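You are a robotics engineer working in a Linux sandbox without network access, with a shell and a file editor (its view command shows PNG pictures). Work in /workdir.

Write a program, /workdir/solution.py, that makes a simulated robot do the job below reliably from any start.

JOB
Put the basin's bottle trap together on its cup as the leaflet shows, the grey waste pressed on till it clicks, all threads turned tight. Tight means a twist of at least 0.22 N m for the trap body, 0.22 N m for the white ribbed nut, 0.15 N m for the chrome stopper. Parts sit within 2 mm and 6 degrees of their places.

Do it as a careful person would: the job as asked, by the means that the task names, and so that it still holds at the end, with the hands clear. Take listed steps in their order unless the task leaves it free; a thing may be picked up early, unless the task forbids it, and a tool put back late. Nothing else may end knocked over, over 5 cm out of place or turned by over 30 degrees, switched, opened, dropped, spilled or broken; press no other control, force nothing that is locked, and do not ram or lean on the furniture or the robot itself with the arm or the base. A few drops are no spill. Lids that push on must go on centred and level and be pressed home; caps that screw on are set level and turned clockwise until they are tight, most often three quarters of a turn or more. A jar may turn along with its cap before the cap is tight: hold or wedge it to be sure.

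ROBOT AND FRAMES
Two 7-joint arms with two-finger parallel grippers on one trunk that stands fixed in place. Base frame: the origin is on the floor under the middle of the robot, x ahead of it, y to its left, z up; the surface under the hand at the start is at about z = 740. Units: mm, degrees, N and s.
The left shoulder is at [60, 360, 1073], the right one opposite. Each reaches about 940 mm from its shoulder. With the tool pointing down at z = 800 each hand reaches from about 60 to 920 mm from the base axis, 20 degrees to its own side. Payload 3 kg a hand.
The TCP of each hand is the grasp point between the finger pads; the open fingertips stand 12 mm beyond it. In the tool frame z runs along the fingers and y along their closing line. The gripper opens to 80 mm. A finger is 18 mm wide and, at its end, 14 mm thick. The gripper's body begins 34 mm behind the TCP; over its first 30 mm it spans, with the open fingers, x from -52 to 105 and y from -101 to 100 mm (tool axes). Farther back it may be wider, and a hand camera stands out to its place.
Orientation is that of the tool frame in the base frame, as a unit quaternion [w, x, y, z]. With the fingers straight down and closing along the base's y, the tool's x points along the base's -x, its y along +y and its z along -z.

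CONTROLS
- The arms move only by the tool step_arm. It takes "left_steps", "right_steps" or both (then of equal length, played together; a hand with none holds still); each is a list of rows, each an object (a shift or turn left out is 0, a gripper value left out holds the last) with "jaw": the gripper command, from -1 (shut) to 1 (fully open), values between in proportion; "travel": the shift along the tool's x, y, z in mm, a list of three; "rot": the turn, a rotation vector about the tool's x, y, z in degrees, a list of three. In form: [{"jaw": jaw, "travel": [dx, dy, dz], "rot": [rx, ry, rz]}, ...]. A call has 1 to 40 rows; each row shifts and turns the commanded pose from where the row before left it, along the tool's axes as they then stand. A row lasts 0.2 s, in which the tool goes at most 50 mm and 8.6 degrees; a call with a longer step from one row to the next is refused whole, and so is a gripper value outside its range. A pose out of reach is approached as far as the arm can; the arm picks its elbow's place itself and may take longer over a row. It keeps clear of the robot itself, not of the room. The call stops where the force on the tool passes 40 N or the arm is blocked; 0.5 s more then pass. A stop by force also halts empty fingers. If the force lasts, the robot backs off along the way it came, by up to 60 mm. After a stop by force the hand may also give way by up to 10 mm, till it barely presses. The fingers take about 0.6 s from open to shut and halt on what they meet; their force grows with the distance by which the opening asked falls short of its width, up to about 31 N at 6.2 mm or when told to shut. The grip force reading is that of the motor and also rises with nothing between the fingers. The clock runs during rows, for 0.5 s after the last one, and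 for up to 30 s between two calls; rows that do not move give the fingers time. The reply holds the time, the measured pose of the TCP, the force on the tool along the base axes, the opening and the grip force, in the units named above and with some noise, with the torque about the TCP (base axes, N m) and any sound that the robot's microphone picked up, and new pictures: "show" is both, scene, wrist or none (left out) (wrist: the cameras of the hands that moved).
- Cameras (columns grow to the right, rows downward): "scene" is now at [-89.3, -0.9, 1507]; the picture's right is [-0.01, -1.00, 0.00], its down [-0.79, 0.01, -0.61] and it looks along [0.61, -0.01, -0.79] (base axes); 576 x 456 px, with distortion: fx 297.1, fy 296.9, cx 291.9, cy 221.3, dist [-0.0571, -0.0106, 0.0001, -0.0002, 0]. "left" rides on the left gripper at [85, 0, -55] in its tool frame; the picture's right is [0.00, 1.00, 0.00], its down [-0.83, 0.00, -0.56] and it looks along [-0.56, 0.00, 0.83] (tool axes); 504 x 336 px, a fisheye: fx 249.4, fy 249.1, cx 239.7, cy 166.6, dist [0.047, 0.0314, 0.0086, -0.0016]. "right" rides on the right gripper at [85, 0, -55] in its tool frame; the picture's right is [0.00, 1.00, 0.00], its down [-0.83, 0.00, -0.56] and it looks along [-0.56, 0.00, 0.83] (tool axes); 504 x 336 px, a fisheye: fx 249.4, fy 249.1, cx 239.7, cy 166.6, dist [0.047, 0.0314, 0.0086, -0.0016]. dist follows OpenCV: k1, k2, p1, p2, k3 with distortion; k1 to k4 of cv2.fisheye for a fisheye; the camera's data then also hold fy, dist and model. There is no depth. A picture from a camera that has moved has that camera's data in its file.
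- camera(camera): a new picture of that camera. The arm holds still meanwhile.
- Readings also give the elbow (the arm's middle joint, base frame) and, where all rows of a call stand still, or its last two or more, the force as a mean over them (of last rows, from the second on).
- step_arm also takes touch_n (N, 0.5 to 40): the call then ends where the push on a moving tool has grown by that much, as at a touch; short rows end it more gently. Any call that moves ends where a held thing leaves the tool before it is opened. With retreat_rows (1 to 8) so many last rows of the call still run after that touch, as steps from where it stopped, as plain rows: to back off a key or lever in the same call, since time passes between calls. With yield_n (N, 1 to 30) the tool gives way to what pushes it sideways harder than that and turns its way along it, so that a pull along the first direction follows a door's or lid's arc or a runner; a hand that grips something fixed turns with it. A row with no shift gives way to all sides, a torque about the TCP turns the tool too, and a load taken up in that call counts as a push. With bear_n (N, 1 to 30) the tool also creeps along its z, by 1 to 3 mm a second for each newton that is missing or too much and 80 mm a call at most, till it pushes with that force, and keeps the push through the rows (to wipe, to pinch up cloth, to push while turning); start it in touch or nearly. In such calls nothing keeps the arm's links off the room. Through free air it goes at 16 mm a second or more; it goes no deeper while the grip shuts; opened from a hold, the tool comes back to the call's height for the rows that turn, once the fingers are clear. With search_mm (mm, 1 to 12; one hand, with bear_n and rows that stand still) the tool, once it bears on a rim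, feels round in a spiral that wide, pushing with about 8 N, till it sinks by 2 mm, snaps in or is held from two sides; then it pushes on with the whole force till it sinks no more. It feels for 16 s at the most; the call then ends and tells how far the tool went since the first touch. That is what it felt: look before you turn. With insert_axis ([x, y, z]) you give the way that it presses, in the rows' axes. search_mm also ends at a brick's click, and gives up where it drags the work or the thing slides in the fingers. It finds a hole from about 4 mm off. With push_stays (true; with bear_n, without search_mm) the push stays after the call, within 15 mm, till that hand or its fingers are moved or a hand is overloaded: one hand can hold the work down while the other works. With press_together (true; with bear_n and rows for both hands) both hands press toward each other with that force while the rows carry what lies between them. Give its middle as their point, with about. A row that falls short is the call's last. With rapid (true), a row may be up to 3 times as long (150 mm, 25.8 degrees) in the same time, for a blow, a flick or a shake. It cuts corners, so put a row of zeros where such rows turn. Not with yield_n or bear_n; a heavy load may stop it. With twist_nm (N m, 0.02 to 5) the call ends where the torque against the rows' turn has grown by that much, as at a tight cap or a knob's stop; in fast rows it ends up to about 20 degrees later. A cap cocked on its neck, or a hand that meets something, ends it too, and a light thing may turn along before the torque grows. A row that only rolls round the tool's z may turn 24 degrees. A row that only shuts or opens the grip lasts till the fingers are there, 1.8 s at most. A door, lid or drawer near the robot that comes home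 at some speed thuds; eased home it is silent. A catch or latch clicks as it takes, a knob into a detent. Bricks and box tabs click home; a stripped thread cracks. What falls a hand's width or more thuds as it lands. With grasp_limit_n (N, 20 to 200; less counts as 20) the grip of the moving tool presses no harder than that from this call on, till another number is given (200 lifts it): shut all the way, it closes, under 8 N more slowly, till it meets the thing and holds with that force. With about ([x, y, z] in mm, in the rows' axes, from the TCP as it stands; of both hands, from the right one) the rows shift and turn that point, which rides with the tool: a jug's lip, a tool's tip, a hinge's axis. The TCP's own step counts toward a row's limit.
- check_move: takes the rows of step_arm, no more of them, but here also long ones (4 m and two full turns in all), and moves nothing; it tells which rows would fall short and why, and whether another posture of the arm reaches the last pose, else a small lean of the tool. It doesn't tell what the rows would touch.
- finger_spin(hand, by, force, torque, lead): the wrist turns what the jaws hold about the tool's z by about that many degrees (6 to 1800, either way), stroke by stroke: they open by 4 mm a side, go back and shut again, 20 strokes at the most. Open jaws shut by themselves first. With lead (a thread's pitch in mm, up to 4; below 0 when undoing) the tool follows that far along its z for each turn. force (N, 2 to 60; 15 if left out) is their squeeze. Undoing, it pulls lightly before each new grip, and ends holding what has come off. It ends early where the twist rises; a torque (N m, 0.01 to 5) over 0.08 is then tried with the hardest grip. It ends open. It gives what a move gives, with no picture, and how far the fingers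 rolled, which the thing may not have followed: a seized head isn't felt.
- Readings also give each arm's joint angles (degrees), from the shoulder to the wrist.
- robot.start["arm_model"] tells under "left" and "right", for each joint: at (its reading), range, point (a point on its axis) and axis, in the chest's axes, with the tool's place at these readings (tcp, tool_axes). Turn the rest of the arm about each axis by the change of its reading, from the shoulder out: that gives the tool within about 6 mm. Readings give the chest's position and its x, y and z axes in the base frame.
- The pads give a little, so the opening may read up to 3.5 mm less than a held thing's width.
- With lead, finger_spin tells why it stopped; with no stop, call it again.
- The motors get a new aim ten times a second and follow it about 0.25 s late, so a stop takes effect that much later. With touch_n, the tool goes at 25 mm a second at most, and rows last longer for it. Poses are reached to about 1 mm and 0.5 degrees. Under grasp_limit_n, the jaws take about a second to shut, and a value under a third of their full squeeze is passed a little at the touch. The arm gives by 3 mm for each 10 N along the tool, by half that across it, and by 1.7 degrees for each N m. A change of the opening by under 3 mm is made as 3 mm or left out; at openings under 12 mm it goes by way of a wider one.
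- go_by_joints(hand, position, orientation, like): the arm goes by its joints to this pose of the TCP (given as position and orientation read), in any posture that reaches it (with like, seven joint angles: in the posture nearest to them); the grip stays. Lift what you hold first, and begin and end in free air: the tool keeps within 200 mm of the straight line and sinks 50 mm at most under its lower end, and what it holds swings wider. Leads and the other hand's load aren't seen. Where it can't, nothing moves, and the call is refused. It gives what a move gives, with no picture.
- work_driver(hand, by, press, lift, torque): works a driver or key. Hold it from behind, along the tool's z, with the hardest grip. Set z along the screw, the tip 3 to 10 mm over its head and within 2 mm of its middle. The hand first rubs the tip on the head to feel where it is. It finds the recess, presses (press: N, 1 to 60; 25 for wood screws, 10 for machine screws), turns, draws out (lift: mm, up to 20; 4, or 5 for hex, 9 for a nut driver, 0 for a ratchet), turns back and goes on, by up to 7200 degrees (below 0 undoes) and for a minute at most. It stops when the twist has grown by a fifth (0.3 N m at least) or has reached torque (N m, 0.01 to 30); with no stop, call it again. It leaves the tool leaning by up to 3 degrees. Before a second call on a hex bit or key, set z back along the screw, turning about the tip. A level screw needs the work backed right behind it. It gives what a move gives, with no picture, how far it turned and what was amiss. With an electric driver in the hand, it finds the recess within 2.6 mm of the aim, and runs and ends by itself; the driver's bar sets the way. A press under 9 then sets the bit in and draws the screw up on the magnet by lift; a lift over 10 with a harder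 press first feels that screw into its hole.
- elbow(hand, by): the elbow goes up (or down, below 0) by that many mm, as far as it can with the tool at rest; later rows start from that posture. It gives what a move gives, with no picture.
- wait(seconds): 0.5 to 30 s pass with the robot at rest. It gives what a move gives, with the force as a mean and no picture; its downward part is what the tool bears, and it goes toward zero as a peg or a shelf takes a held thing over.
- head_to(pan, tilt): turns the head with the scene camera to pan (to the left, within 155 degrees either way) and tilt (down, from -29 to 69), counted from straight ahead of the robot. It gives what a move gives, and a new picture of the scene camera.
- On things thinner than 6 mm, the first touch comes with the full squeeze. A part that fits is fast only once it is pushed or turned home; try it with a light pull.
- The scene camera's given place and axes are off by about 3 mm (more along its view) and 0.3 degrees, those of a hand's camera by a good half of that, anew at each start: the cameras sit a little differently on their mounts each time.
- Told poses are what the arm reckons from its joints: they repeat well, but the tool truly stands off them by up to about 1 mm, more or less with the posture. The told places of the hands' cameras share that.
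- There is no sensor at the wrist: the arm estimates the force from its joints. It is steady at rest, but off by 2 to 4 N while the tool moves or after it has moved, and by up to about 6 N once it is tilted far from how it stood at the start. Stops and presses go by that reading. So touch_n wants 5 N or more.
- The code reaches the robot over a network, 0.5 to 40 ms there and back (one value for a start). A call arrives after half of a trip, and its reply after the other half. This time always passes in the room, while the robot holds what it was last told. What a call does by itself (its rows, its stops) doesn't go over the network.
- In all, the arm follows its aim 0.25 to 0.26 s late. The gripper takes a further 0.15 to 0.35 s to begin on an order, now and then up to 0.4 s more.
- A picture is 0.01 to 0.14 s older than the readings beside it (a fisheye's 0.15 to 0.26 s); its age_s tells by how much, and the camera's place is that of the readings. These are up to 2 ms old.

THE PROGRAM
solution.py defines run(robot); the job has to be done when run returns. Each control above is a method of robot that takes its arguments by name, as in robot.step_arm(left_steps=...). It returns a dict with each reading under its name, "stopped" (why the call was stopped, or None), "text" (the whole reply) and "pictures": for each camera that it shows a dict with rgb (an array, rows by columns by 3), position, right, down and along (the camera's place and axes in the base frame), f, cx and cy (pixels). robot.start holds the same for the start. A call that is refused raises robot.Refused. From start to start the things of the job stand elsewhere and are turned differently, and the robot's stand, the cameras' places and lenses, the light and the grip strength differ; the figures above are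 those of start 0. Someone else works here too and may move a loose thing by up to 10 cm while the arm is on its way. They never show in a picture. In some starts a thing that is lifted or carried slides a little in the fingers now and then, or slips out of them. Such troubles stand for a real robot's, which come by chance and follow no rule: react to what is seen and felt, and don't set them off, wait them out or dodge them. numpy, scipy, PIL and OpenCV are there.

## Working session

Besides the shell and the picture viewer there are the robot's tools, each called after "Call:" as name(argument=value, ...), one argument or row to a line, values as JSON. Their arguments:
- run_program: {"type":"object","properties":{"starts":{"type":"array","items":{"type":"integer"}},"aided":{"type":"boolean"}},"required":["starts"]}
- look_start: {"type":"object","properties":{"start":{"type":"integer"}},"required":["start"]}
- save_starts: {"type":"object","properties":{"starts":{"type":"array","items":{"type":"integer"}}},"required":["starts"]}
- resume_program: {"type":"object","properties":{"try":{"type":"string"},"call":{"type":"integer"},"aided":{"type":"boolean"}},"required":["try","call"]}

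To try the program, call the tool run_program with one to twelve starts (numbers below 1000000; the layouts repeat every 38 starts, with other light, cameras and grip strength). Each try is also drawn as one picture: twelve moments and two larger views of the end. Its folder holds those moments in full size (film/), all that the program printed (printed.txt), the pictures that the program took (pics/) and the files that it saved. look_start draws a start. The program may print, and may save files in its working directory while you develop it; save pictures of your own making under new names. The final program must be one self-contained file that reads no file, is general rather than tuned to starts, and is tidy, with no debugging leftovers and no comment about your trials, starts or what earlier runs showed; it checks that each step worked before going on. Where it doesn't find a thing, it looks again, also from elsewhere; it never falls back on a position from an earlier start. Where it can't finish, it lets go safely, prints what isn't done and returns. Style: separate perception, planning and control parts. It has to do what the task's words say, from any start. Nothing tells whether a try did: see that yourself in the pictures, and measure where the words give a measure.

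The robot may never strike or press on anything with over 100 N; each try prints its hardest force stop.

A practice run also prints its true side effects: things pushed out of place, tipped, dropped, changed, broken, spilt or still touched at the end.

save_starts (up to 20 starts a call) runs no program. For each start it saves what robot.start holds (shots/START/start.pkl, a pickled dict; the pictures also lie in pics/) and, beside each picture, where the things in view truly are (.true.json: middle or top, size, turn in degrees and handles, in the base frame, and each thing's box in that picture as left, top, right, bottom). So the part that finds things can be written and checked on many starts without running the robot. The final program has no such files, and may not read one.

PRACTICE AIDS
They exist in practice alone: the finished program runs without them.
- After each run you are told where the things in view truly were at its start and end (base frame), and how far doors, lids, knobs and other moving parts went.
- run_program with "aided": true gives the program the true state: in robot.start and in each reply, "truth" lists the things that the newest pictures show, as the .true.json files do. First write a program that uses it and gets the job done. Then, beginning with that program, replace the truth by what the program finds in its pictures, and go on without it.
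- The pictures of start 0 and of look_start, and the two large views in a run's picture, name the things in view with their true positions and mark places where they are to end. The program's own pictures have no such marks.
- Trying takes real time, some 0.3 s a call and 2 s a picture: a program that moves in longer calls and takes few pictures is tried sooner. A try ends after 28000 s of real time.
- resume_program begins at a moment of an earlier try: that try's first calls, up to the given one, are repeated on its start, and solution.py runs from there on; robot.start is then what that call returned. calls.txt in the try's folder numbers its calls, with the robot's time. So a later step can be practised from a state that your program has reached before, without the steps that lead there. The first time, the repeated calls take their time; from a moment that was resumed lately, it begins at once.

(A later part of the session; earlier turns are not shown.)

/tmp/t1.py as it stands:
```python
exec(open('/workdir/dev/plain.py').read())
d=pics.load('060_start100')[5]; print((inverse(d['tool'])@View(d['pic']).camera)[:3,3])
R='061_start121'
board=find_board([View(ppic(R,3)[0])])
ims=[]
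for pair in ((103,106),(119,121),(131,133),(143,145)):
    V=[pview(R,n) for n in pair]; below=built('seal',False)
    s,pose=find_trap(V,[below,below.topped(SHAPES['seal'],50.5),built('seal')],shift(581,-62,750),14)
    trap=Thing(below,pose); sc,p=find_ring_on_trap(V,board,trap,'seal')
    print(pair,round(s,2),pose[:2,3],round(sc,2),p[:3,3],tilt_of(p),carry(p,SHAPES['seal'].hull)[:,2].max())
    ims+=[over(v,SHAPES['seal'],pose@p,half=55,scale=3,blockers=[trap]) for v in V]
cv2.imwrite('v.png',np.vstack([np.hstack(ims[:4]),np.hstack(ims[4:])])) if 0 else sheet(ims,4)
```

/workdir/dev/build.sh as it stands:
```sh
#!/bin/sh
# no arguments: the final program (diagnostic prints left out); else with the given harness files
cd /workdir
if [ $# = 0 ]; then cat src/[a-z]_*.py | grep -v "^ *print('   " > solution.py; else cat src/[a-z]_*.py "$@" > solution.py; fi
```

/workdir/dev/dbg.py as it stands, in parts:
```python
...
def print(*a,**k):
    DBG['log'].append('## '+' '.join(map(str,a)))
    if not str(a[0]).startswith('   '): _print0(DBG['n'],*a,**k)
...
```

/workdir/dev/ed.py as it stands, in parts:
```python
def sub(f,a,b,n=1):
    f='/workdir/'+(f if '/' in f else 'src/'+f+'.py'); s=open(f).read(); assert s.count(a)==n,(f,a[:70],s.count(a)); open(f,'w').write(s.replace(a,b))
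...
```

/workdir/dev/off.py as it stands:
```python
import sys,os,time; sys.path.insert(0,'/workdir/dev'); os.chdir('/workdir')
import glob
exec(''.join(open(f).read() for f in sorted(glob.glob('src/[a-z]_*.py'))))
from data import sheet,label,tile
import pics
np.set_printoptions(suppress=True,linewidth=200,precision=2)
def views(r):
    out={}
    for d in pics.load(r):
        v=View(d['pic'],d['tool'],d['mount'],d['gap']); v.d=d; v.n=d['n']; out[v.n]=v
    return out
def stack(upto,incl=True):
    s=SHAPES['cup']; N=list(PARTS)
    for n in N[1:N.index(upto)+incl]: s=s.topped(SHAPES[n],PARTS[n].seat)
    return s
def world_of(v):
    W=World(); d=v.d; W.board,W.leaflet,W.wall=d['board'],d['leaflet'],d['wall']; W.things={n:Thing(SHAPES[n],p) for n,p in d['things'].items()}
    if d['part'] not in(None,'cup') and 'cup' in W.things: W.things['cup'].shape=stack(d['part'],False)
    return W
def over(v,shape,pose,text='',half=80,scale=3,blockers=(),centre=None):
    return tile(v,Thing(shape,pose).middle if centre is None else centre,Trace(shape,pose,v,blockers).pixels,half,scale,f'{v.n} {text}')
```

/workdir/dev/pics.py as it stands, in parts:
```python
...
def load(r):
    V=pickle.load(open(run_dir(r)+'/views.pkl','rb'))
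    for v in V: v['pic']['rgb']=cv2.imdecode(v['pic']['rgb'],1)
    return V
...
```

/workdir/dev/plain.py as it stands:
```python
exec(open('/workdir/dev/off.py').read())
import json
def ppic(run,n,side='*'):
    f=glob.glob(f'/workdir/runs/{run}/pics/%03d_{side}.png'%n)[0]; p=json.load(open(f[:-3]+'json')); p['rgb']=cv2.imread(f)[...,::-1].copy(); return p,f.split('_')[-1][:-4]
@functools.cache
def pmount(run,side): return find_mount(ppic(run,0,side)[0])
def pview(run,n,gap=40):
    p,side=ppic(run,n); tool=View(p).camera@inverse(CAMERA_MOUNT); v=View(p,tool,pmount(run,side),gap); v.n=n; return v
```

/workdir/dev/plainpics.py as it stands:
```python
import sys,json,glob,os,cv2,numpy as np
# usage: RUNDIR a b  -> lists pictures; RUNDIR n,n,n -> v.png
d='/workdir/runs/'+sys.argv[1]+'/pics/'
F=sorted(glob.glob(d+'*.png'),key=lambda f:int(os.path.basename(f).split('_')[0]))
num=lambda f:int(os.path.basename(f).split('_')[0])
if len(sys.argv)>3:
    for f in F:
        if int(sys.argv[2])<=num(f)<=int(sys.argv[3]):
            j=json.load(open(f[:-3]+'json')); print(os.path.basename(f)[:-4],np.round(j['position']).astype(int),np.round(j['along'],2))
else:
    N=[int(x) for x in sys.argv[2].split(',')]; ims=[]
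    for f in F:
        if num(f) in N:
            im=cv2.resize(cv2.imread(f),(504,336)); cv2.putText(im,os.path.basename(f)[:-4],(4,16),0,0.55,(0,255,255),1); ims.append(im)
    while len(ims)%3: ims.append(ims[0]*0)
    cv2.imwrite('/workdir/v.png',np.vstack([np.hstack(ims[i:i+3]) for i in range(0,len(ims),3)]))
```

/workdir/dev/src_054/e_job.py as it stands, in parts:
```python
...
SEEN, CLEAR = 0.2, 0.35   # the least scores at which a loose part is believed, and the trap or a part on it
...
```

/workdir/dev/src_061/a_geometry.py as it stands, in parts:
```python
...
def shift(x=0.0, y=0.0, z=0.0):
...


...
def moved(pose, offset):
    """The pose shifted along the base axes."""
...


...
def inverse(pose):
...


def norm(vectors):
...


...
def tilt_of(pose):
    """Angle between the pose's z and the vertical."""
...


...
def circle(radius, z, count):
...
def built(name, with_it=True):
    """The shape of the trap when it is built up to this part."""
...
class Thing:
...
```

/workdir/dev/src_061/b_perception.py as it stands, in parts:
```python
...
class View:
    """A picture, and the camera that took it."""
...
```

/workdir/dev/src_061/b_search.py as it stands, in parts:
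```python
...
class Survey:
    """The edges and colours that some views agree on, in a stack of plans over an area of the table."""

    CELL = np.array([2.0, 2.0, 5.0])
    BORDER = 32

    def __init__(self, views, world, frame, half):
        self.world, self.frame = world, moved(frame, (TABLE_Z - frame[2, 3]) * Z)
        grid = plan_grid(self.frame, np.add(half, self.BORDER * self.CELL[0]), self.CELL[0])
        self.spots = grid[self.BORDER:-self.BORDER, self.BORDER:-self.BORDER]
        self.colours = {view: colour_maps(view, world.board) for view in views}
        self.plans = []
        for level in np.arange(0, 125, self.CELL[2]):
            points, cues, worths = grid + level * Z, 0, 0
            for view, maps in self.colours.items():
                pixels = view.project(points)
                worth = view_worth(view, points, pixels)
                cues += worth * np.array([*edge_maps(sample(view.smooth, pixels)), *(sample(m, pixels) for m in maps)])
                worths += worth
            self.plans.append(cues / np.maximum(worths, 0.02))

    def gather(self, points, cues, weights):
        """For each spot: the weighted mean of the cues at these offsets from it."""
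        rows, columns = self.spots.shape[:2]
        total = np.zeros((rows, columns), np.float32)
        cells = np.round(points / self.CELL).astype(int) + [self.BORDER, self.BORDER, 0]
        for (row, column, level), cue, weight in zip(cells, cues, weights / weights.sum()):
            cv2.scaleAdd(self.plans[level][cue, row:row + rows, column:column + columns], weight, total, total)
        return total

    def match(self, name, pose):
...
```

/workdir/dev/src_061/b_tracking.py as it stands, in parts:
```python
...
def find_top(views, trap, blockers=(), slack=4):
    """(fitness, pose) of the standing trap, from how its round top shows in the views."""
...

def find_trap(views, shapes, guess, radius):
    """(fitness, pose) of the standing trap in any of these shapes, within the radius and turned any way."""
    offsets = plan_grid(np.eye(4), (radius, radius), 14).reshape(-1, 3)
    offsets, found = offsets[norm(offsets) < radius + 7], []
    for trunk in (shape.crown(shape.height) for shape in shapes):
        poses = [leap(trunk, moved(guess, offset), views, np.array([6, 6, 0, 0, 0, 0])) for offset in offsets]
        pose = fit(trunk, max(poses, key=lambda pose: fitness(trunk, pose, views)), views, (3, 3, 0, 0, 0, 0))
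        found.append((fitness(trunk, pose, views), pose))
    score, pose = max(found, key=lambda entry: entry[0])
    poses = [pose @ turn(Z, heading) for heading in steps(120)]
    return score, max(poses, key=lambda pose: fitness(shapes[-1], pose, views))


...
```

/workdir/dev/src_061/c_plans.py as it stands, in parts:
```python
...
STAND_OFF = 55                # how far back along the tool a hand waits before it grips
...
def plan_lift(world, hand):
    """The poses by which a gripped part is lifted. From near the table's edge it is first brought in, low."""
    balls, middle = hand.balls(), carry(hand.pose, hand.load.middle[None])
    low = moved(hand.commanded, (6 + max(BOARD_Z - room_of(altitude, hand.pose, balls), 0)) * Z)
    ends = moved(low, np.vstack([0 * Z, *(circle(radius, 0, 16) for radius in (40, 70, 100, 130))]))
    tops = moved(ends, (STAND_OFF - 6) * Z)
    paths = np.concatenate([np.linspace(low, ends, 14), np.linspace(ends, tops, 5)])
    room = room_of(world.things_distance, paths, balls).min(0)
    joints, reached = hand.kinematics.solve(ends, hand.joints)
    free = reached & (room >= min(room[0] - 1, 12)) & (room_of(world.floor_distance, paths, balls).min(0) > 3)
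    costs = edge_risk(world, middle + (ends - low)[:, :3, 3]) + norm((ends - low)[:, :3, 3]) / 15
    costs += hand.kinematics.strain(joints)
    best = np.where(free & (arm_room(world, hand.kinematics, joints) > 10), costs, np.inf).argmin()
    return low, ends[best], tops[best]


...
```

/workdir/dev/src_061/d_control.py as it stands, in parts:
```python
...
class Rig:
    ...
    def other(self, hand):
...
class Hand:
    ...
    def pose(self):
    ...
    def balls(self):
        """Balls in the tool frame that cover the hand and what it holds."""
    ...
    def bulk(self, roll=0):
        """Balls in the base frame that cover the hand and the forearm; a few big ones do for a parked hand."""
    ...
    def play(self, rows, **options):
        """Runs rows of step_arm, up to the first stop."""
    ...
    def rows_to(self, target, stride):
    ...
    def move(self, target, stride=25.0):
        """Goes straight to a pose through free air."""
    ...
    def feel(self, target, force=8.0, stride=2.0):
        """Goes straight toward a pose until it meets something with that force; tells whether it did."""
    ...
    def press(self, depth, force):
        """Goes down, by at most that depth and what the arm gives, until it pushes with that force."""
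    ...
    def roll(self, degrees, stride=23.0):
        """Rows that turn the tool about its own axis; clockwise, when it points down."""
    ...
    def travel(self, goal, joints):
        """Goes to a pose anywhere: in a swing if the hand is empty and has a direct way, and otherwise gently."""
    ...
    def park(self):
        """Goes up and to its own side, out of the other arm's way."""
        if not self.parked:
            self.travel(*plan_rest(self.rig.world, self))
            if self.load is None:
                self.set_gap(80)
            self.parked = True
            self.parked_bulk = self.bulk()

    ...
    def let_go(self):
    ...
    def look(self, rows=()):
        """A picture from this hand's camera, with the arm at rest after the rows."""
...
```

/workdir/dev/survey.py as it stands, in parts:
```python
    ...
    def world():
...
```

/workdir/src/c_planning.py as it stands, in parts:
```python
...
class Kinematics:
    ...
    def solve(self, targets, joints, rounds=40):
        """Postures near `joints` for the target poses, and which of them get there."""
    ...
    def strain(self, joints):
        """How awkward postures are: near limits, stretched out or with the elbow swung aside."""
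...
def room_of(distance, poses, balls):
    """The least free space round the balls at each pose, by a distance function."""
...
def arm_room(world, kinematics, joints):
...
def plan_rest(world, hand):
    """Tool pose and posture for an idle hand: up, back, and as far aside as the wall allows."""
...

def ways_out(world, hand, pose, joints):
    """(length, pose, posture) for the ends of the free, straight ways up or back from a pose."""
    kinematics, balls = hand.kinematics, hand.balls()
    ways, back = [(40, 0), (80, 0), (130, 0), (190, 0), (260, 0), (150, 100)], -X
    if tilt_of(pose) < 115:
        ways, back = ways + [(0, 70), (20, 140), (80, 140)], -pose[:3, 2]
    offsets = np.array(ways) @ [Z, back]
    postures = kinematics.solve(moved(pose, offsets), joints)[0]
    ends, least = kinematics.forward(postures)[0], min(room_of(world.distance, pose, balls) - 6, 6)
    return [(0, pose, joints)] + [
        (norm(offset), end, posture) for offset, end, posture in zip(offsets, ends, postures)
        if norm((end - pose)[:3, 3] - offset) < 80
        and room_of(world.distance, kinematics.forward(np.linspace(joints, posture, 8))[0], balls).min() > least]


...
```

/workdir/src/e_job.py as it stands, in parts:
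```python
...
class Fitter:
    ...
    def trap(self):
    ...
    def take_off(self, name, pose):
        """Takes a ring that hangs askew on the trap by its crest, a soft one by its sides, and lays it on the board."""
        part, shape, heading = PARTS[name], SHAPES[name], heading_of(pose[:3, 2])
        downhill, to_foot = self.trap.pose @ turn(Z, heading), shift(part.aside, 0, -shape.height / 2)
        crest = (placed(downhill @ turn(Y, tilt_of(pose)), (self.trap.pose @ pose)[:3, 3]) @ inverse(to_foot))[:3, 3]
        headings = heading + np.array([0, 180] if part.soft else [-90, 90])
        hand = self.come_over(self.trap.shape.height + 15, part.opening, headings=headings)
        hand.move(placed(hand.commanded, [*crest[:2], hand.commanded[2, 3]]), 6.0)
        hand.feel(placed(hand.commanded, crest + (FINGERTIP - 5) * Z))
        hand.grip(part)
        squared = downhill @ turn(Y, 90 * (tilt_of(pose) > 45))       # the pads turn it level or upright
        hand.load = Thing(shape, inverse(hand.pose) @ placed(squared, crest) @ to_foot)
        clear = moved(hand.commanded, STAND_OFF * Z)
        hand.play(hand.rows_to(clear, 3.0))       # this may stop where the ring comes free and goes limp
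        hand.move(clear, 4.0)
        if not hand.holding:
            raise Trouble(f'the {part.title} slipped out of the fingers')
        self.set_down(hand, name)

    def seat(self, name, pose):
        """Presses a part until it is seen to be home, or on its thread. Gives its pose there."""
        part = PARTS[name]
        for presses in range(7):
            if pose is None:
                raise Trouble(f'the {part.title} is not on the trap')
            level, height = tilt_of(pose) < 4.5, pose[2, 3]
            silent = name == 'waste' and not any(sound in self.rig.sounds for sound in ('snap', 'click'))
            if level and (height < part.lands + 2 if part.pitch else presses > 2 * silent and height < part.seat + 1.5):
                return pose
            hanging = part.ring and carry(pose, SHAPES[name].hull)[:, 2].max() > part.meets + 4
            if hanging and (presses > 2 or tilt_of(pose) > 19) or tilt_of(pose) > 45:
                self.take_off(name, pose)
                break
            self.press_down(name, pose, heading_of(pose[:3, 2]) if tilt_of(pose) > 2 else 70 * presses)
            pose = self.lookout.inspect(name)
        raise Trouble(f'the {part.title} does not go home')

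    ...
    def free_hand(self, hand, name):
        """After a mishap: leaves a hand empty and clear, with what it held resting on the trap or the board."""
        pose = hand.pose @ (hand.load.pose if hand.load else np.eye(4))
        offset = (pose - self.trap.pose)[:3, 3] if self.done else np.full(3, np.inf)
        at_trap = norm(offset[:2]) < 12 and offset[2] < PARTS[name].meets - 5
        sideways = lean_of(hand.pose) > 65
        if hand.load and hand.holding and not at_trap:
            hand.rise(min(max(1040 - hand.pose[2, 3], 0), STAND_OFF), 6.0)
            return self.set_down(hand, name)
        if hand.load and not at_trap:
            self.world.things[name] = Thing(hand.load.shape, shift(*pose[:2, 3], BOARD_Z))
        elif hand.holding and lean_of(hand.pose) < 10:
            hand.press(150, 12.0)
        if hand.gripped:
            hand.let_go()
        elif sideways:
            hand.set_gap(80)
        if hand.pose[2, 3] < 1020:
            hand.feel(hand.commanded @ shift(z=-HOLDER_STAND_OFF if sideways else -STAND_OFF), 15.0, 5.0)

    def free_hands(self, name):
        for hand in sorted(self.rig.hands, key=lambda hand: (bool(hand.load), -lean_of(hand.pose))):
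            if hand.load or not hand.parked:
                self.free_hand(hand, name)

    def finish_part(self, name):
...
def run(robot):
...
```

```bash
cd /workdir && export OMP_NUM_THREADS=1 OPENBLAS_NUM_THREADS=1 && cat >> dev/plain.py <<'EOF'
import pickle
@functools.cache
def ptold(run,side):
    S=pickle.load(open('/workdir/shots/%s/start.pkl'%run.split('start')[1],'rb')); T=shift(*S[side+'_position']); T[:3,:3]=Rotation.from_quat(np.roll(S[side+'_orientation'],-1)).as_matrix()
    return inverse(T)@View(S['pictures'][side]).camera
def pview(run,n,gap=40):
    p,side=ppic(run,n); tool=View(p).camera@inverse(ptold(run,side)); v=View(p,tool,pmount(run,side),gap); v.n=n; return v
EOF
python /tmp/t1.py; grep -h -E "^##    (press seal|inspect seal|slant|landed seal)" runs/060_start10[0-5]/log.txt | cut -c6-60 | head -48 | paste - - - 
```

```text
[ 84.63   0.57 -54.72]
(103, 106) 0.61 [581.67 -62.57] 1.14 [-0.13  0.59 51.75] 3.1945284701301985e-06 56.746547256895035
(119, 121) 0.69 [583.25 -63.53] 1.11 [-0.1   0.34 50.28] 5.533085616490783e-06 55.27827986876503
(131, 133) 0.67 [583.72 -64.08] 1.1 [ 0.31 -0.43 50.3 ] 4.9783130603797145e-06 55.29828862801089
(143, 145) 0.67 [584.36 -64.81] 0.85 [ 0.19  0.   46.98] 9.412755182951189 56.334865099085306
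 landed seal 0.2 [0.1 0.2]	 slant [-0.1 -0.  -0. ] [ 0.4 -0. ]	 inspect seal 1.2 [ 0.   0.2 14.4] 0.5
 press seal 37 11.4	 inspect seal 1.1 [-0.3  0.3 10.8] 0.0	 press seal 47 0.3
 inspect seal 0.71 [-0.2 -0.4  0.5] 0.0	 slant [-0.   0.   0.1] [-0.1 -0.9]	 landed seal 0.1 [0.4 0.4]
 slant [-0.   0.  -0.2] [0.3 0.1]	 inspect seal 1.29 [-0.1 -0.2 14.6] 0.1	 press seal 37 11.2
 inspect seal 1.27 [ 0.3 -0.  10.7] 0.0	 press seal 47 0.2	 inspect seal 0.89 [-0.4 -0.5 -0.1] 0.1
 slant [ 0.2 -0.3 -0.6] [-0.7  2.7]	 landed seal 0.3 [ 0.5 -0. ]	 slant [-0.2 -0.2 -0.4] [0.2 0.9]
 inspect seal 1.2 [-0.   0.1 14.7] 0.0	 press seal 37 11.8	 inspect seal 0.84 [0.1 0.  9.9] 11.3
 press seal 37 11.4	 inspect seal 0.93 [-0.  -0.1  8.7] 6.6	 press seal 47 0.4
 inspect seal 0.71 [-0.1 -0.5  0.8] 0.0	 slant [ 0.4  0.2 -0.4] [-0.1 -0.5]	 landed seal 1.0 [ 0.6 -0.2]
 slant [ 0.1  0.1 -0.2] [ 0.1 -0. ]	 inspect seal 1.22 [-0.  -0.1 14.9] 0.5	 press seal 37 11.7
 inspect seal 1.12 [ 0.2  0.7 11.3] 0.4	 press seal 47 0.6	 inspect seal 0.78 [-0.7 -0.1  0.6] 0.0
 slant [ 0.1 -0.1  0.2] [-1.  -0.2]	 landed seal 0.5 [-0.2 -0.4]	 slant [ 0.2  0.  -0.3] [-0.2  0.2]
 inspect seal 1.31 [ 0.2  0.  14.8] 0.3	 press seal 37 11.0	 inspect seal 1.16 [-0.1 -0.8 10.5] 0.0
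 press seal 47 0.1	 inspect seal 0.79 [-0.5  0.5  0. ] 0.0	 slant [-0.1 -0.3 -0.9] [0.3 2.8]
 landed seal 0.7 [-0.1  0.2]	 slant [ 0.   0.1 -0.1] [ 0.3 -0.4]	 inspect seal 1.12 [-0.3  0.1 15.1] 0.2
 press seal 37 11.2	 inspect seal 1.22 [-0.5 -0.3 11.4] 0.1	 press seal 47 0.3
```

View /workdir/v.png

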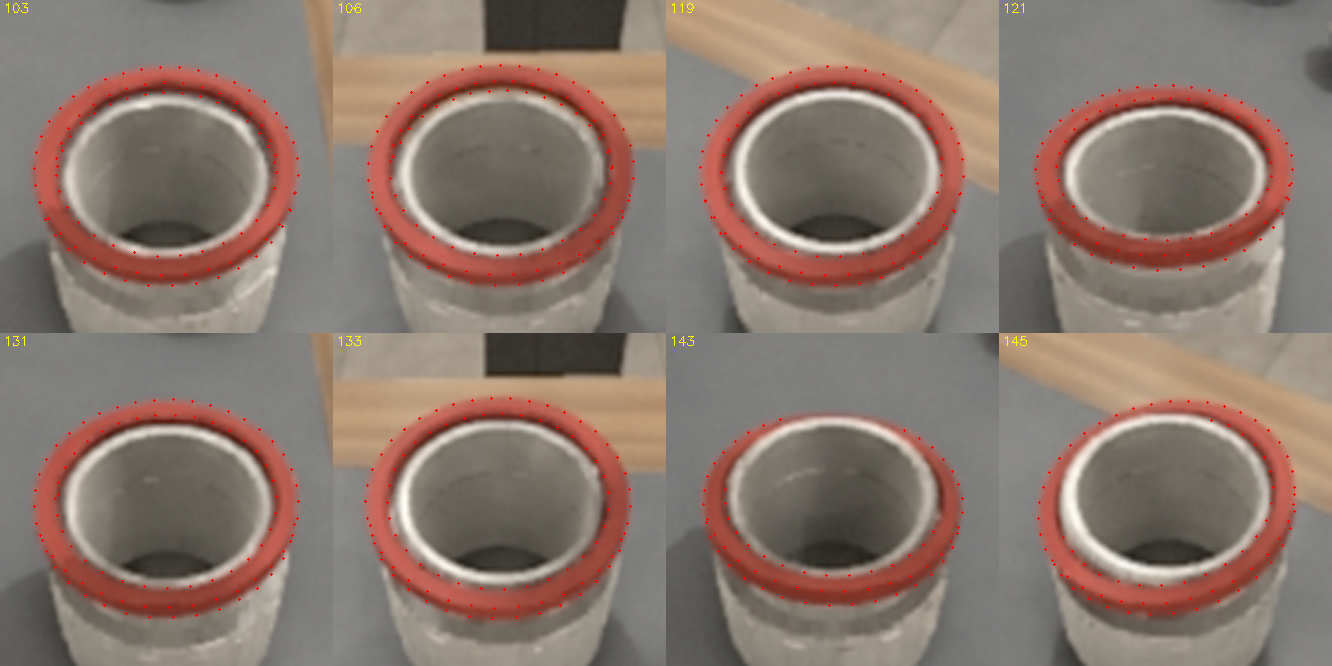

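```bash
cd /workdir && export OMP_NUM_THREADS=1 OPENBLAS_NUM_THREADS=1 && python dev/plainpics.py 061_start121 296 370 | cut -c1-27 | tr '\n' ';'; echo; sed -n 228,290p runs/061_start121/calls.txt | sed 's/ s step_arm/s/; s/ s go_by_joints/J/' | tr '\n' ';'; echo; grep -h -B2 -E "^##    press seal" runs/060_start10[0-3]/log.txt | cut -c1-130 | sed 's/seat>press_down>//'
```

```text
297_right [ 770 -131  923] ;299_right [ 676 -246  905] ;309_right [ 582 -129  925] ;311_right [ 676 -224  925] ;322_right [ 583 -129  924] ;325_right [ 676 -224  923] ;327_right [628 102 934] [ 0;329_right [676 269 981] [-0;336_left [597 205 917] [ 0.;340_left [617 237 936] [ 0.;354_left [778 301 952] [-0.;356_left [831 106 951] [-0.;359_left [582 247 951] [ 0.;361_left [630 212 937] [ 0.;365_left [630 212 938] [ 0.;
228 547.8J;229 550.5J;230 552.3s;231 555.1J;232 556.0s;233 557.5J;234 558.4s;235 560.4J;236 561.3s;237 592.1J;238 593.1s;239 598.7J;240 599.6s;241 607.7s;242 610.3J;243 612.7J;244 616.2J;245 617.1s;246 620.6J;247 621.5s;248 623.4J;249 624.3s;250 627.2J;251 628.1s;252 635.5J;253 636.4s;254 639.7J;255 640.6s;256 643.9s;257 647.4J;258 649.1s;259 650.0s;260 651.7s;261 656.9s;262 658.0s;263 659.2J;264 660.1s;265 663.6J;266 664.5s;267 666.5s;268 669.9J;269 671.6s;270 673.6s;271 675.3s;272 676.2s;273 677.9s;274 684.9s;275 685.9s;276 687.2J;277 688.1s;278 691.5J;279 692.5s;280 695.3J;281 696.2s;282 699.8J;283 700.7s;284 710.2J;285 712.8J;286 714.3s;287 715.6s;288 718.1J;289 720.6s;290 721.6s;
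##    aligned 0 [-0.29  0.15] [0. 0.]
86 169s seal press>feel r [673.6 60.3 814.4] F[-0.2 -0.6 2.9] Tz0.1 g37.1/0 q74/-76 STOP the force on the tool cha
##    press seal 37 11.4
--
##    aligned 5 [-0.07 -0.08] [ 0.7 -0.2]
107 203s seal press>feel r [677.0 61.4 803.3] F[1.8 1.6 3.5] Tz0.09 g47.4/0 q73/-53 STOP the force on the tool cha
##    press seal 47 0.3
--
##    aligned 1 [ 0.43 -0.01] [ 0.5 -0.5]
87 161s seal press>feel l [466.0 0.5 814.2] F[0.3 -1.0 4.4] Tz0.02 g37.1/0 q128/-82 STOP the force on the tool cha
##    press seal 37 11.2
--
##    aligned 0 [ 0.33 -0.15] [0. 0.]
98 184s seal press>feel l [466.7 -0.0 803.2] F[-0.3 -0.4 2.5] Tz0.03 g47.2/0 q128/10 STOP the force on the tool ch
##    press seal 47 0.2
--
##    aligned 0 [0.07 0.05] [0. 0.]
83 160s seal press>feel l [552.3 61.8 814.8] F[0.8 0.1 1.7] Tz0.2 g36.9/0 q121/-40 STOP the force on the tool chan
##    press seal 37 11.8
--
##    aligned 0 [-0.08 -0.18] [0. 0.]
93 177s seal press>feel l [553.2 62.1 814.4] F[1.0 1.3 1.1] Tz0.16 g36.9/1 q121/-127 STOP the force on the tool ch
##    press seal 37 11.4
--
##    aligned 0 [-0.36 -0.02] [0. 0.]
104 198s seal press>feel l [554.1 61.4 803.4] F[1.7 1.0 1.9] Tz0.21 g46.9/0 q121/-110 STOP the force on the tool c
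##    press seal 47 0.4
--
##    aligned 1 [0.   0.14] [-0.4 -0.4]
94 173s seal press>feel l [675.9 52.5 814.7] F[0.5 -0.8 3.3] Tz-0.03 g37.2/1 q93/-93 STOP the force on the tool ch
##    press seal 37 11.7
--
##    aligned 2 [-0.07 -0.06] [-0.4 -0. ]
109 198s seal press>feel l [677.8 52.4 803.6] F[1.1 0.1 3.3] Tz0.05 g47.1/0 q92/-116 STOP the force on the tool ch
##    press seal 47 0.6
```

```bash
cd /workdir && export OMP_NUM_THREADS=1 OPENBLAS_NUM_THREADS=1 && sed -i 's/for pair in .*/for pair in ((297,299),(309,311),(322,325)):/; s/shift(581,-62,750)/shift(676,-130,750)/' /tmp/t1.py && python /tmp/t1.py; grep -h -E "^##    (press (seal|washer|gasket)|inspect (seal|washer|gasket))" runs/05[1345]_start*/log.txt runs/060*/log.txt | python -c "
import sys,re,collections
L=[l.split() for l in (x.replace('[',' ').replace(']',' ') for x in sys.stdin)]
C=collections.defaultdict(list)
for a,b,c in zip(L,L[1:],L[2:]):
    if (a[1],b[1],c[1])==('inspect','press','inspect'):
        C[b[2],b[3]].append((float(a[6]),float(a[7]),round((float(a[4])**2+float(a[5])**2)**.5,1),float(b[4]),float(c[6]),float(c[7])))
for k,v in C.items():
    print(k,len(v))
    if k==('seal','37'): print([x for x in v if x[3]>12.3 or x[0]>15.4 or x[5]>4])
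    elif k[0]=='seal': print([x for x in v if x[4]>1.5])
    else: print([x for x in v if x[4]>1.5 or x[0]>3])
"
```

```text
[ 84.63   0.57 -54.72]
(297, 299) 0.7 [ 675.94 -129.28] 1.0 [ 0.24 -0.22 49.49] 8.537736462515939e-07 54.49446178807977
(309, 311) 0.75 [ 676.8  -128.98] 1.21 [ 0.21 -0.41 46.96] 0.3364534729021694 52.116136800934605
(322, 325) 0.73 [ 678.25 -128.42] 0.71 [-0.77 -0.16 36.02] 0.0 41.02059920636258
('seal', '37') 68
[(14.7, 0.0, 0.1, 13.8, 13.4, 0.0), (14.9, 0.0, 0.2, 11.3, 10.4, 5.5), (14.4, 0.0, 0.1, 13.6, 13.2, 0.0), (15.0, 0.0, 0.1, 13.6, 13.1, 2.6), (15.1, 0.0, 0.1, 13.7, 13.3, 0.0), (13.3, 0.0, 0.9, 11.1, 9.7, 8.7), (9.7, 8.7, 0.3, 11.2, 8.9, 4.3), (15.5, 0.3, 0.6, 11.8, 11.7, 0.4), (13.8, 0.1, 0.3, 10.7, 10.0, 5.9), (14.2, 0.0, 0.1, 10.6, 9.3, 7.6), (9.3, 7.6, 0.5, 10.6, 8.2, 4.1), (15.1, 0.0, 0.4, 11.9, 10.0, 12.7), (10.0, 12.7, 0.2, 11.1, 9.2, 4.3), (14.7, 0.0, 0.1, 11.8, 9.9, 11.3), (9.9, 11.3, 0.1, 11.4, 8.7, 6.6)]
('seal', '47') 62
[]
('washer', '24.5') 7
[(40.0, 9.0, 0.7, 38.9, 0.1, 0.0), (40.5, 10.5, 0.7, 38.8, -1.0, 0.0), (40.7, 10.8, 0.8, 39.4, -0.1, 0.0), (42.3, 14.1, 0.2, 46.4, 42.1, 12.7), (42.1, 12.7, 0.5, 39.2, 0.3, 0.0), (39.9, 10.9, 1.1, 39.0, -0.2, 0.0), (41.3, 11.2, 0.7, 38.9, -0.1, 0.0)]
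('gasket', '33') 55
[(2.2, 3.4, 0.3, 2.6, 2.2, 0.0), (1.8, 0.0, 0.9, 2.1, 1.6, 0.0), (1.9, 3.8, 0.7, 2.9, 2.6, 0.0)]
('washer', '34.5') 51
[(37.9, 7.2, 0.5, 0.2, 0.2, 0.0), (6.0, 0.0, 0.3, 0.2, -0.3, 0.0), (39.7, 0.0, 0.8, 0.5, 0.7, 0.0), (38.2, 6.6, 0.7, 0.4, 0.2, 0.0), (14.5, 0.0, 0.4, 0.2, -0.3, 0.0)]
('gasket', '43') 2
[]
```

```bash
cd /workdir && export OMP_NUM_THREADS=1 OPENBLAS_NUM_THREADS=1 && cat dev/ed.py
PYTHONPATH=dev python - <<'EOF'
from ed import sub
sub('src/b_search.py','''    """The edges and colours that some views agree on, in a stack of plans over an area of the table."""

    CELL = np.array([2.0, 2.0, 5.0])
    BORDER = 32
''','''    """The edges and colours that some views agree on, in a stack of plans over an area of the table."""

    CELL = np.array([2.0, 2.0, 5.0])
    BORDER = 32
    NIL, UNIT = 80, 175       # how a cue is kept in one byte
''')
sub('src/b_search.py','''            self.plans.append(cues / np.maximum(worths, 0.02))
''','''            cues *= self.UNIT / np.maximum(worths, 0.02)
            self.plans.append(np.clip(cues + (self.NIL + 0.5), 0, 255).astype(np.uint8))
''')
sub('src/b_search.py','''        for (row, column, level), cue, weight in zip(cells, cues, weights / weights.sum()):
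            cv2.scaleAdd(self.plans[level][cue, row:row + rows, column:column + columns], weight, total, total)
        return total
''','''        for (row, column, level), cue, share in zip(cells, cues, weights / (weights.cumsum() + 1e-9)):
            cv2.accumulateWeighted(self.plans[level][cue, row:row + rows, column:column + columns], total, share)
        return (total - self.NIL) / self.UNIT
''')
EOF
python dev/t_mem.py 060_start100
```

```text
def sub(f,a,b,n=1):
    f='/workdir/'+(f if '/' in f else 'src/'+f+'.py'); s=open(f).read(); assert s.count(a)==n,(f,a[:70],s.count(a)); open(f,'w').write(s.replace(a,b))
def between(f,a,b,new):
    f='/workdir/'+(f if '/' in f else 'src/'+f+'.py'); s=open(f).read(); assert s.count(a)==1,(a,s.count(a)); i=s.index(a); j=s.index(b,i+1) if b else len(s); open(f,'w').write(s[:i]+new+s[j:])
base 88.03515625
loaded 160.94921875
peak MB 114.032743 rss 251.34375 t 24.75684952735901
cup 0.62 [ 609.3 -204.9  776. ] 0 [0. 0. 0.]
seal 0.78 [632.  -45.  760.5] 0 [0. 0. 0.]
body 0.49 [779.9 128.8 772. ] 87 [0. 0. 0.]
pipe 0.59 [ 513.1 -188.7  786. ] 0 [0. 0. 0.]
washer 0.57 [ 828.1 -186.   750.2] 21 [0. 0. 0.]
nut 0.7 [568.3  33.7 759.1] 20 [0. 0. 0.]
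waste 0.52 [ 804.8 -361.7  765. ] 0 [0. 0. 0.]
gasket 0.69 [ 689.7 -474.3  761. ] 0 [0. 0. 0.]
strainer 0.5 [ 550.1 -108.2  756. ] 0 [0. 0. 0.]
stopper 0.74 [ 732.4 -145.8  762. ] 0 [0. 0. 0.]
```

```bash
cd /workdir && export OMP_NUM_THREADS=1 OPENBLAS_NUM_THREADS=1 && PYTHONPATH=dev python - <<'EOF'
from ed import sub, between
sub('src/c_plans.py','''*(circle(radius, 0, 16) for radius in (40, 70, 100, 130))]))''','''*(circle(radius, 0, 24) for radius in (20, 40, 70, 100, 130, 170))]))''')
sub('src/c_plans.py','''np.linspace(low, ends, 14)''','''np.linspace(low, ends, 16)''')
sub('src/c_plans.py','''norm((ends - low)[:, :3, 3]) / 15
    costs += hand.kinematics.strain(joints)
''','''norm((ends - low)[:, :3, 3]) / 50
    costs += hand.kinematics.strain(joints) / 3
''')
sub('src/c_planning.py','''def ways_out(world, hand, pose, joints):''','''def plan_escape(world, hand):
    """The nearby pose with the most room to which a hemmed-in hand can go straight."""
    offsets = np.vstack([0 * Z, 60 * Z, circle(60, 0, 12), circle(45, 40, 12)])
    ends = moved(hand.pose, offsets)
    joints, reached = hand.kinematics.solve(ends, hand.joints)
    room = room_of(world.distance, np.linspace(hand.pose, ends, 7), hand.balls())
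    free = reached & (room.min(0) > min(room[0, 0] - 2, 10))
    return ends[np.where(free, room[-1] + np.minimum(arm_room(world, hand.kinematics, joints), 25), -np.inf).argmax()]


def ways_out(world, hand, pose, joints):''')
sub('src/d_control.py','''            self.travel(*plan_rest(self.rig.world, self))
            if self.load is None:''','''            rest = plan_rest(self.rig.world, self)
            try:
                self.travel(*rest)
            except Refusal:
                self.feel(plan_escape(self.rig.world, self), 10.0, 5.0)
                self.travel(*rest)
            if self.load is None:''')
sub('src/e_job.py','''        if hand.pose[2, 3] < 1020:
            hand.feel(''','''        if hand.pose[2, 3] < 1020 and (sideways or room_of(self.world.distance, hand.pose, hand.balls()) < 22):
            hand.feel(''')
sub('src/e_job.py','''            if hand.load or not hand.parked:
                self.free_hand(hand, name)''','''            if hand.load or not hand.parked:
                self.world.idle_arm = self.rig.other(hand).bulk()
                self.free_hand(hand, name)''')
sub('src/e_job.py','''        clear = moved(hand.commanded, STAND_OFF * Z)
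        hand.play(hand.rows_to(clear, 3.0))       # this may stop where the ring comes free and goes limp
        hand.move(clear, 4.0)
        if not hand.holding:
''','''        loose, clear = moved(hand.commanded, np.outer((25, STAND_OFF), Z))
        hand.play(hand.rows_to(loose, 3.0))       # this may stop where the ring comes free and goes limp
        hand.move(loose, 4.0)
        if has_risen(hand.look(), Thing(built(name, False), self.trap.pose), 25, hand.load):
            hand.press(30, 9.0)
            hand.let_go()
            return hand.move(clear)
        hand.move(clear, 4.0)
        if not hand.holding:
''')
sub('src/e_job.py','''            if hanging and (presses > 2 or tilt_of(pose) > 19) or tilt_of(pose) > 45:''','''            stubborn = presses > (2 if norm(pose[:2, 3]) > 2 else 5)
            if hanging and (stubborn or tilt_of(pose) > 19) or tilt_of(pose) > 45:''')
sub('src/b_tracking.py','''def find_trap(views''','''def has_risen(view, trap, height, load):
    """Whether the trap's top has come up by about that height with the load that was to be lifted off it."""
    blockers = [Thing(load.shape, view.tool @ load.pose)]
    stayed, risen = (find_top([view], Thing(trap.shape, moved(trap.pose, up * Z)), blockers, 2)[0] for up in (0, height))
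    return risen > max(stayed, CLEAR)


def find_trap(views''')
EOF
grep -n "take_off" -r runs/05[6-9]*/log.txt | cut -c1-150 | head -40; cat dev/resume.sh; cat dev/x_only.py; awk 'length>120 && !/print\(.   /{print FILENAME": "FNR}' src/*.py
```

```text
runs/056_start54/log.txt:8:103 198s seal _work><lambda>>seat>take_off>come_over>travel>swing>take_posture r [671.3 -4.5 884.2] F[0.0 0.1 0.5] Tz0.11 g
runs/056_start54/log.txt:9:104 199s seal _work><lambda>>seat>take_off>come_over>travel>swing>move r [671.3 -5.3 844.2] F[-1.8 -0.6 1.3] Tz0.01 g16.0/0
runs/056_start54/log.txt:10:105 200s seal _work><lambda>>seat>take_off>come_over>align>move r [668.5 -0.5 839.5] F[-1.7 -1.5 0.9] Tz0.09 g16.0/0 q88/6
runs/056_start54/log.txt:11:106 201s seal _work><lambda>>seat>take_off>come_over>align r [670.9 -5.2 829.3] F[-2.4 -0.2 0.6] Tz0.16 g16.0/0 q88/5
runs/056_start54/log.txt:12:107 202s seal _work><lambda>>seat>take_off>come_over>align>move r [669.3 -0.1 839.5] F[-0.9 -0.7 0.9] Tz-0.01 g16.0/0 q88/
runs/056_start54/log.txt:13:108 204s seal _work><lambda>>seat>take_off>come_over>align r [671.1 -4.7 829.2] F[-1.6 0.1 1.7] Tz0.07 g16.0/0 q88/5
runs/056_start54/log.txt:15:109 205s seal _work><lambda>>seat>take_off>move r [677.8 -18.1 829.5] F[-1.5 1.6 0.9] Tz0.11 g16.0/0 q88/4
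runs/056_start54/log.txt:16:110 206s seal _work><lambda>>seat>take_off>feel r [677.8 -18.4 819.3] F[-0.7 0.2 1.1] Tz0.19 g16.0/0 q88/4
runs/056_start54/log.txt:17:111 209s seal _work><lambda>>seat>take_off>grip>set_gap r [677.7 -18.3 819.3] F[-0.9 0.2 1.2] Tz0.17 g5.8/17 q88/4
runs/056_start54/log.txt:18:112 213s seal _work><lambda>>seat>take_off r [677.4 -18.3 874.2] F[-0.1 0.0 -0.3] Tz0.22 g5.8/17 q89/4
runs/056_start54/log.txt:19:113 214s seal _work><lambda>>seat>take_off>move r [677.4 -18.3 873.9] F[0.0 0.1 -0.3] Tz0.2 g5.8/17 q89/4
runs/056_start54/log.txt:20:114 217s seal _work><lambda>>seat>take_off>set_down>travel>convey r [689.1 -30.9 858.4] F[0.3 0.3 0.6] Tz0.33 g5.8/17 q87/
runs/056_start54/log.txt:21:115 219s seal _work><lambda>>seat>take_off>set_down>travel>convey r [705.1 -46.3 859.3] F[-0.3 0.6 -0.2] Tz0.27 g5.8/17 q8
runs/056_start54/log.txt:22:116 220s seal _work><lambda>>seat>take_off>set_down>travel>convey r [719.2 -61.6 858.7] F[-1.3 -0.7 0.5] Tz0.29 g5.8/17 q8
runs/056_start54/log.txt:23:117 222s seal _work><lambda>>seat>take_off>set_down>travel>convey r [734.7 -76.6 837.7] F[-1.3 -0.3 0.7] Tz0.46 g5.8/17 q8
runs/056_start54/log.txt:24:118 224s seal _work><lambda>>seat>take_off>set_down>travel>convey r [749.8 -91.5 818.2] F[-1.1 0.3 1.3] Tz0.12 g5.8/17 q76
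runs/056_start54/log.txt:25:119 225s seal _work><lambda>>seat>take_off>set_down>travel>convey>move r [749.6 -91.2 818.3] F[-1.1 0.3 1.4] Tz0.1 g5.8/17
runs/056_start54/log.txt:26:120 226s seal _work><lambda>>seat>take_off>set_down>rise>move r [748.7 -91.4 783.5] F[-2.1 -1.0 0.3] Tz0.23 g5.8/17 q75/20
runs/056_start54/log.txt:27:121 232s seal _work><lambda>>seat>take_off>set_down>press>feel r [749.1 -90.8 762.6] F[-1.7 1.3 1.6] Tz-0.01 g5.0/15 q74/2
runs/056_start54/log.txt:28:122 232s seal _work><lambda>>seat>take_off>set_down>let_go>set_gap r [749.1 -90.8 762.7] F[-1.3 1.3 1.2] Tz0.01 g16.0/0 q7
runs/056_start54/log.txt:29:123 234s seal _work><lambda>>seat>take_off>set_down r [748.9 -90.8 817.5] F[-1.4 0.3 0.3] Tz0.29 g16.0/0 q76/20
runs/057_start54/log.txt:55:169 333s seal _work><lambda>>seat>take_off>come_over>set_gap l [676.0 -3.8 879.2] F[-0.5 -0.7 1.0] Tz0.03 g16.2/0 q81/-124
runs/057_start54/log.txt:56:170 334s seal _work><lambda>>seat>take_off>come_over>travel>swing>take_posture l [672.0 -5.8 884.3] F[0.0 -1.2 0.9] Tz-0.0
runs/057_start54/log.txt:57:171 335s seal _work><lambda>>seat>take_off>come_over>travel>swing>move l [671.9 -5.7 844.2] F[0.5 0.0 0.4] Tz0.07 g16.2/0 
runs/057_start54/log.txt:58:172 336s seal _work><lambda>>seat>take_off>come_over>align>move l [674.1 -1.8 838.5] F[0.3 -0.7 0.3] Tz0.0 g16.2/0 q86/-12
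runs/057_start54/log.txt:59:173 338s seal _work><lambda>>seat>take_off>come_over>align l [671.9 -5.5 828.7] F[-0.6 -1.4 1.3] Tz0.15 g16.2/0 q86/-126
runs/057_start54/log.txt:61:174 339s seal _work><lambda>>seat>take_off>move l [664.7 13.3 829.1] F[-0.9 -1.4 0.9] Tz-0.04 g16.2/0 q91/-127
runs/057_start54/log.txt:62:175 341s seal _work><lambda>>seat>take_off>feel l [664.6 13.5 818.7] F[-1.0 -1.0 1.6] Tz0.12 g16.2/0 q91/-127
runs/057_start54/log.txt:63:176 342s seal _work><lambda>>seat>take_off>grip>set_gap l [664.6 13.6 818.9] F[-0.8 -0.6 0.8] Tz0.05 g0.0/13 q91/-127
runs/058_start54/log.txt:8:127 241s seal _work><lambda>>seat>take_off>come_over>set_gap r [674.0 -1.6 879.2] F[-0.6 -1.8 -1.5] Tz0.24 g16.0/0 q78/-176
runs/058_start54/log.txt:9:128 246s seal _work><lambda>>seat>take_off>come_over>travel>swing>take_posture r [671.3 -4.7 883.6] F[-1.9 0.3 0.0] Tz0.25 
runs/058_start54/log.txt:10:129 247s seal _work><lambda>>seat>take_off>come_over>travel>swing>move r [671.2 -5.6 844.1] F[-1.9 -0.7 0.3] Tz0.2 g16.0/0
runs/058_start54/log.txt:11:130 248s seal _work><lambda>>seat>take_off>come_over>align>move r [668.4 -1.3 839.0] F[-2.3 -0.6 0.5] Tz0.23 g16.0/0 q88/1
runs/058_start54/log.txt:12:131 250s seal _work><lambda>>seat>take_off>come_over>align r [670.7 -5.2 829.3] F[-3.4 0.2 0.8] Tz0.26 g16.0/0 q88/11
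runs/058_start54/log.txt:14:132 251s seal _work><lambda>>seat>take_off>move r [665.2 11.0 828.9] F[-2.5 -0.8 1.0] Tz0.27 g16.0/0 q87/13
runs/058_start54/log.txt:15:133 253s seal _work><lambda>>seat>take_off>feel r [665.1 11.2 813.9] F[-2.5 -1.0 0.6] Tz0.31 g16.0/0 q86/13
runs/058_start54/log.txt:16:134 255s seal _work><lambda>>seat>take_off>grip>set_gap r [665.1 11.2 814.0] F[-2.3 -0.2 2.3] Tz0.28 g5.0/17 q87/13
runs/058_start54/log.txt:17:135 259s seal _work><lambda>>seat>take_off r [664.7 10.5 869.0] F[-0.6 -0.3 0.5] Tz0.31 g4.8/16 q88/13
runs/058_start54/log.txt:18:136 260s seal _work><lambda>>seat>take_off>move r [664.8 10.5 868.9] F[-0.6 -0.2 0.4] Tz0.33 g4.8/16 q88/13
runs/058_start54/log.txt:19:137 264s seal _work><lambda>>seat>take_off>set_down>travel>convey r [704.1 17.1 858.4] F[-1.2 -0.1 1.3] Tz0.02 g4.8/17 q74
#!/bin/sh
# usage: resume.sh runs/NNN_startS CALL [extra.py]   (state = latest BEGIN at or before CALL)
cd /workdir; python - "$1" "$2" > /tmp/state.py <<'P'
import pickle,sys
A=pickle.load(open(sys.argv[1]+'/states.pkl','rb')); n=int(sys.argv[2]); S=A[max(k for k in A if k<=n)]; S['n']=n; print('\nSTATE=',repr(pickle.dumps(S)))
print({k:v['part'] for k,v in A.items()},file=sys.stderr)
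P
sh dev/build.sh dev/dbg.py /tmp/state.py $3

def _work(F):
    F.finish_part(pickle.loads(STATE)['part'])
Fitter.work=_work
Fitter.withdraw=lambda F:None
src/b_tracking.py: 28
```

```bash
cd /workdir && export OMP_NUM_THREADS=1 OPENBLAS_NUM_THREADS=1 && PYTHONPATH=dev python - <<'EOF'
from ed import sub, between
sub('src/b_tracking.py','''    stayed, risen = (find_top([view], Thing(trap.shape, moved(trap.pose, up * Z)), blockers, 2)[0] for up in (0, height))
    return risen > max(stayed, CLEAR)
''','''    risen = Thing(trap.shape, moved(trap.pose, height * Z))
    return find_top([view], risen, blockers, 2)[0] > max(find_top([view], trap, blockers, 2)[0], CLEAR)
''')
EOF
python dev/t_sim.py 0 0 060_start100 060_start106 060_start109 | sed 's/  */ /g'; sh dev/build.sh dev/dbg.py; python -c "import solution"
```

```text
060_start100 cup L-61/7/40 t0r0 [673. 59.] (3s) | seal L-70/6/40 t0r0 ^78 (1s) | body t87r45 ^48 t0r0 ^59 (8s) | pipe L-158/17/130 t0r0 ^98 (2s) | washer t21rP30 ^51 t0r0 ^134 (6s) | nut L-148/17/40 t20r0 ^127 (2s) | waste t0r0 ^110 (2s) | gasket t0r0 ^124 (1s) | strainer L-138/7/128 t0r0 ^160 (2s) | stopper t0r0 ^137 (2s)
[detour plan_route] [detour plan_route] 060_start106 cup L-64/7/40 t0l0 [654. -63.] (2s) | seal L-69/6/31 t0l0 ^72 (1s) | body t93l90 ^53 t93l45 ^41 FAIL neither hand can grip the trap body (23s)
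Traceback (most recent call last):
  File "/workdir/dev/t_sim.py", line 59, in <module>
    ok,txt=attempt(R,name); line.append(txt)
           ~~~~~~~^^^^^^^^
  File "/workdir/dev/t_sim.py", line 47, in attempt
    try: dry(R,name,out); ok=True
         ~~~^^^^^^^^^^^^
  File "/workdir/dev/t_sim.py", line 26, in dry
    h,p,part=F.choose_grip(name); h.gap=part.opening; h.way_to(plan_route,p.tool@shift(z=-55),p.joints)
             ~~~~~~~~~~~~~^^^^^^
  File "<string>", line 2055, in choose_grip
  File "<string>", line 1673, in choose
  File "<string>", line 2051, in planner
  File "<string>", line 1395, in foot_plans
KeyError: 'stopper'
```

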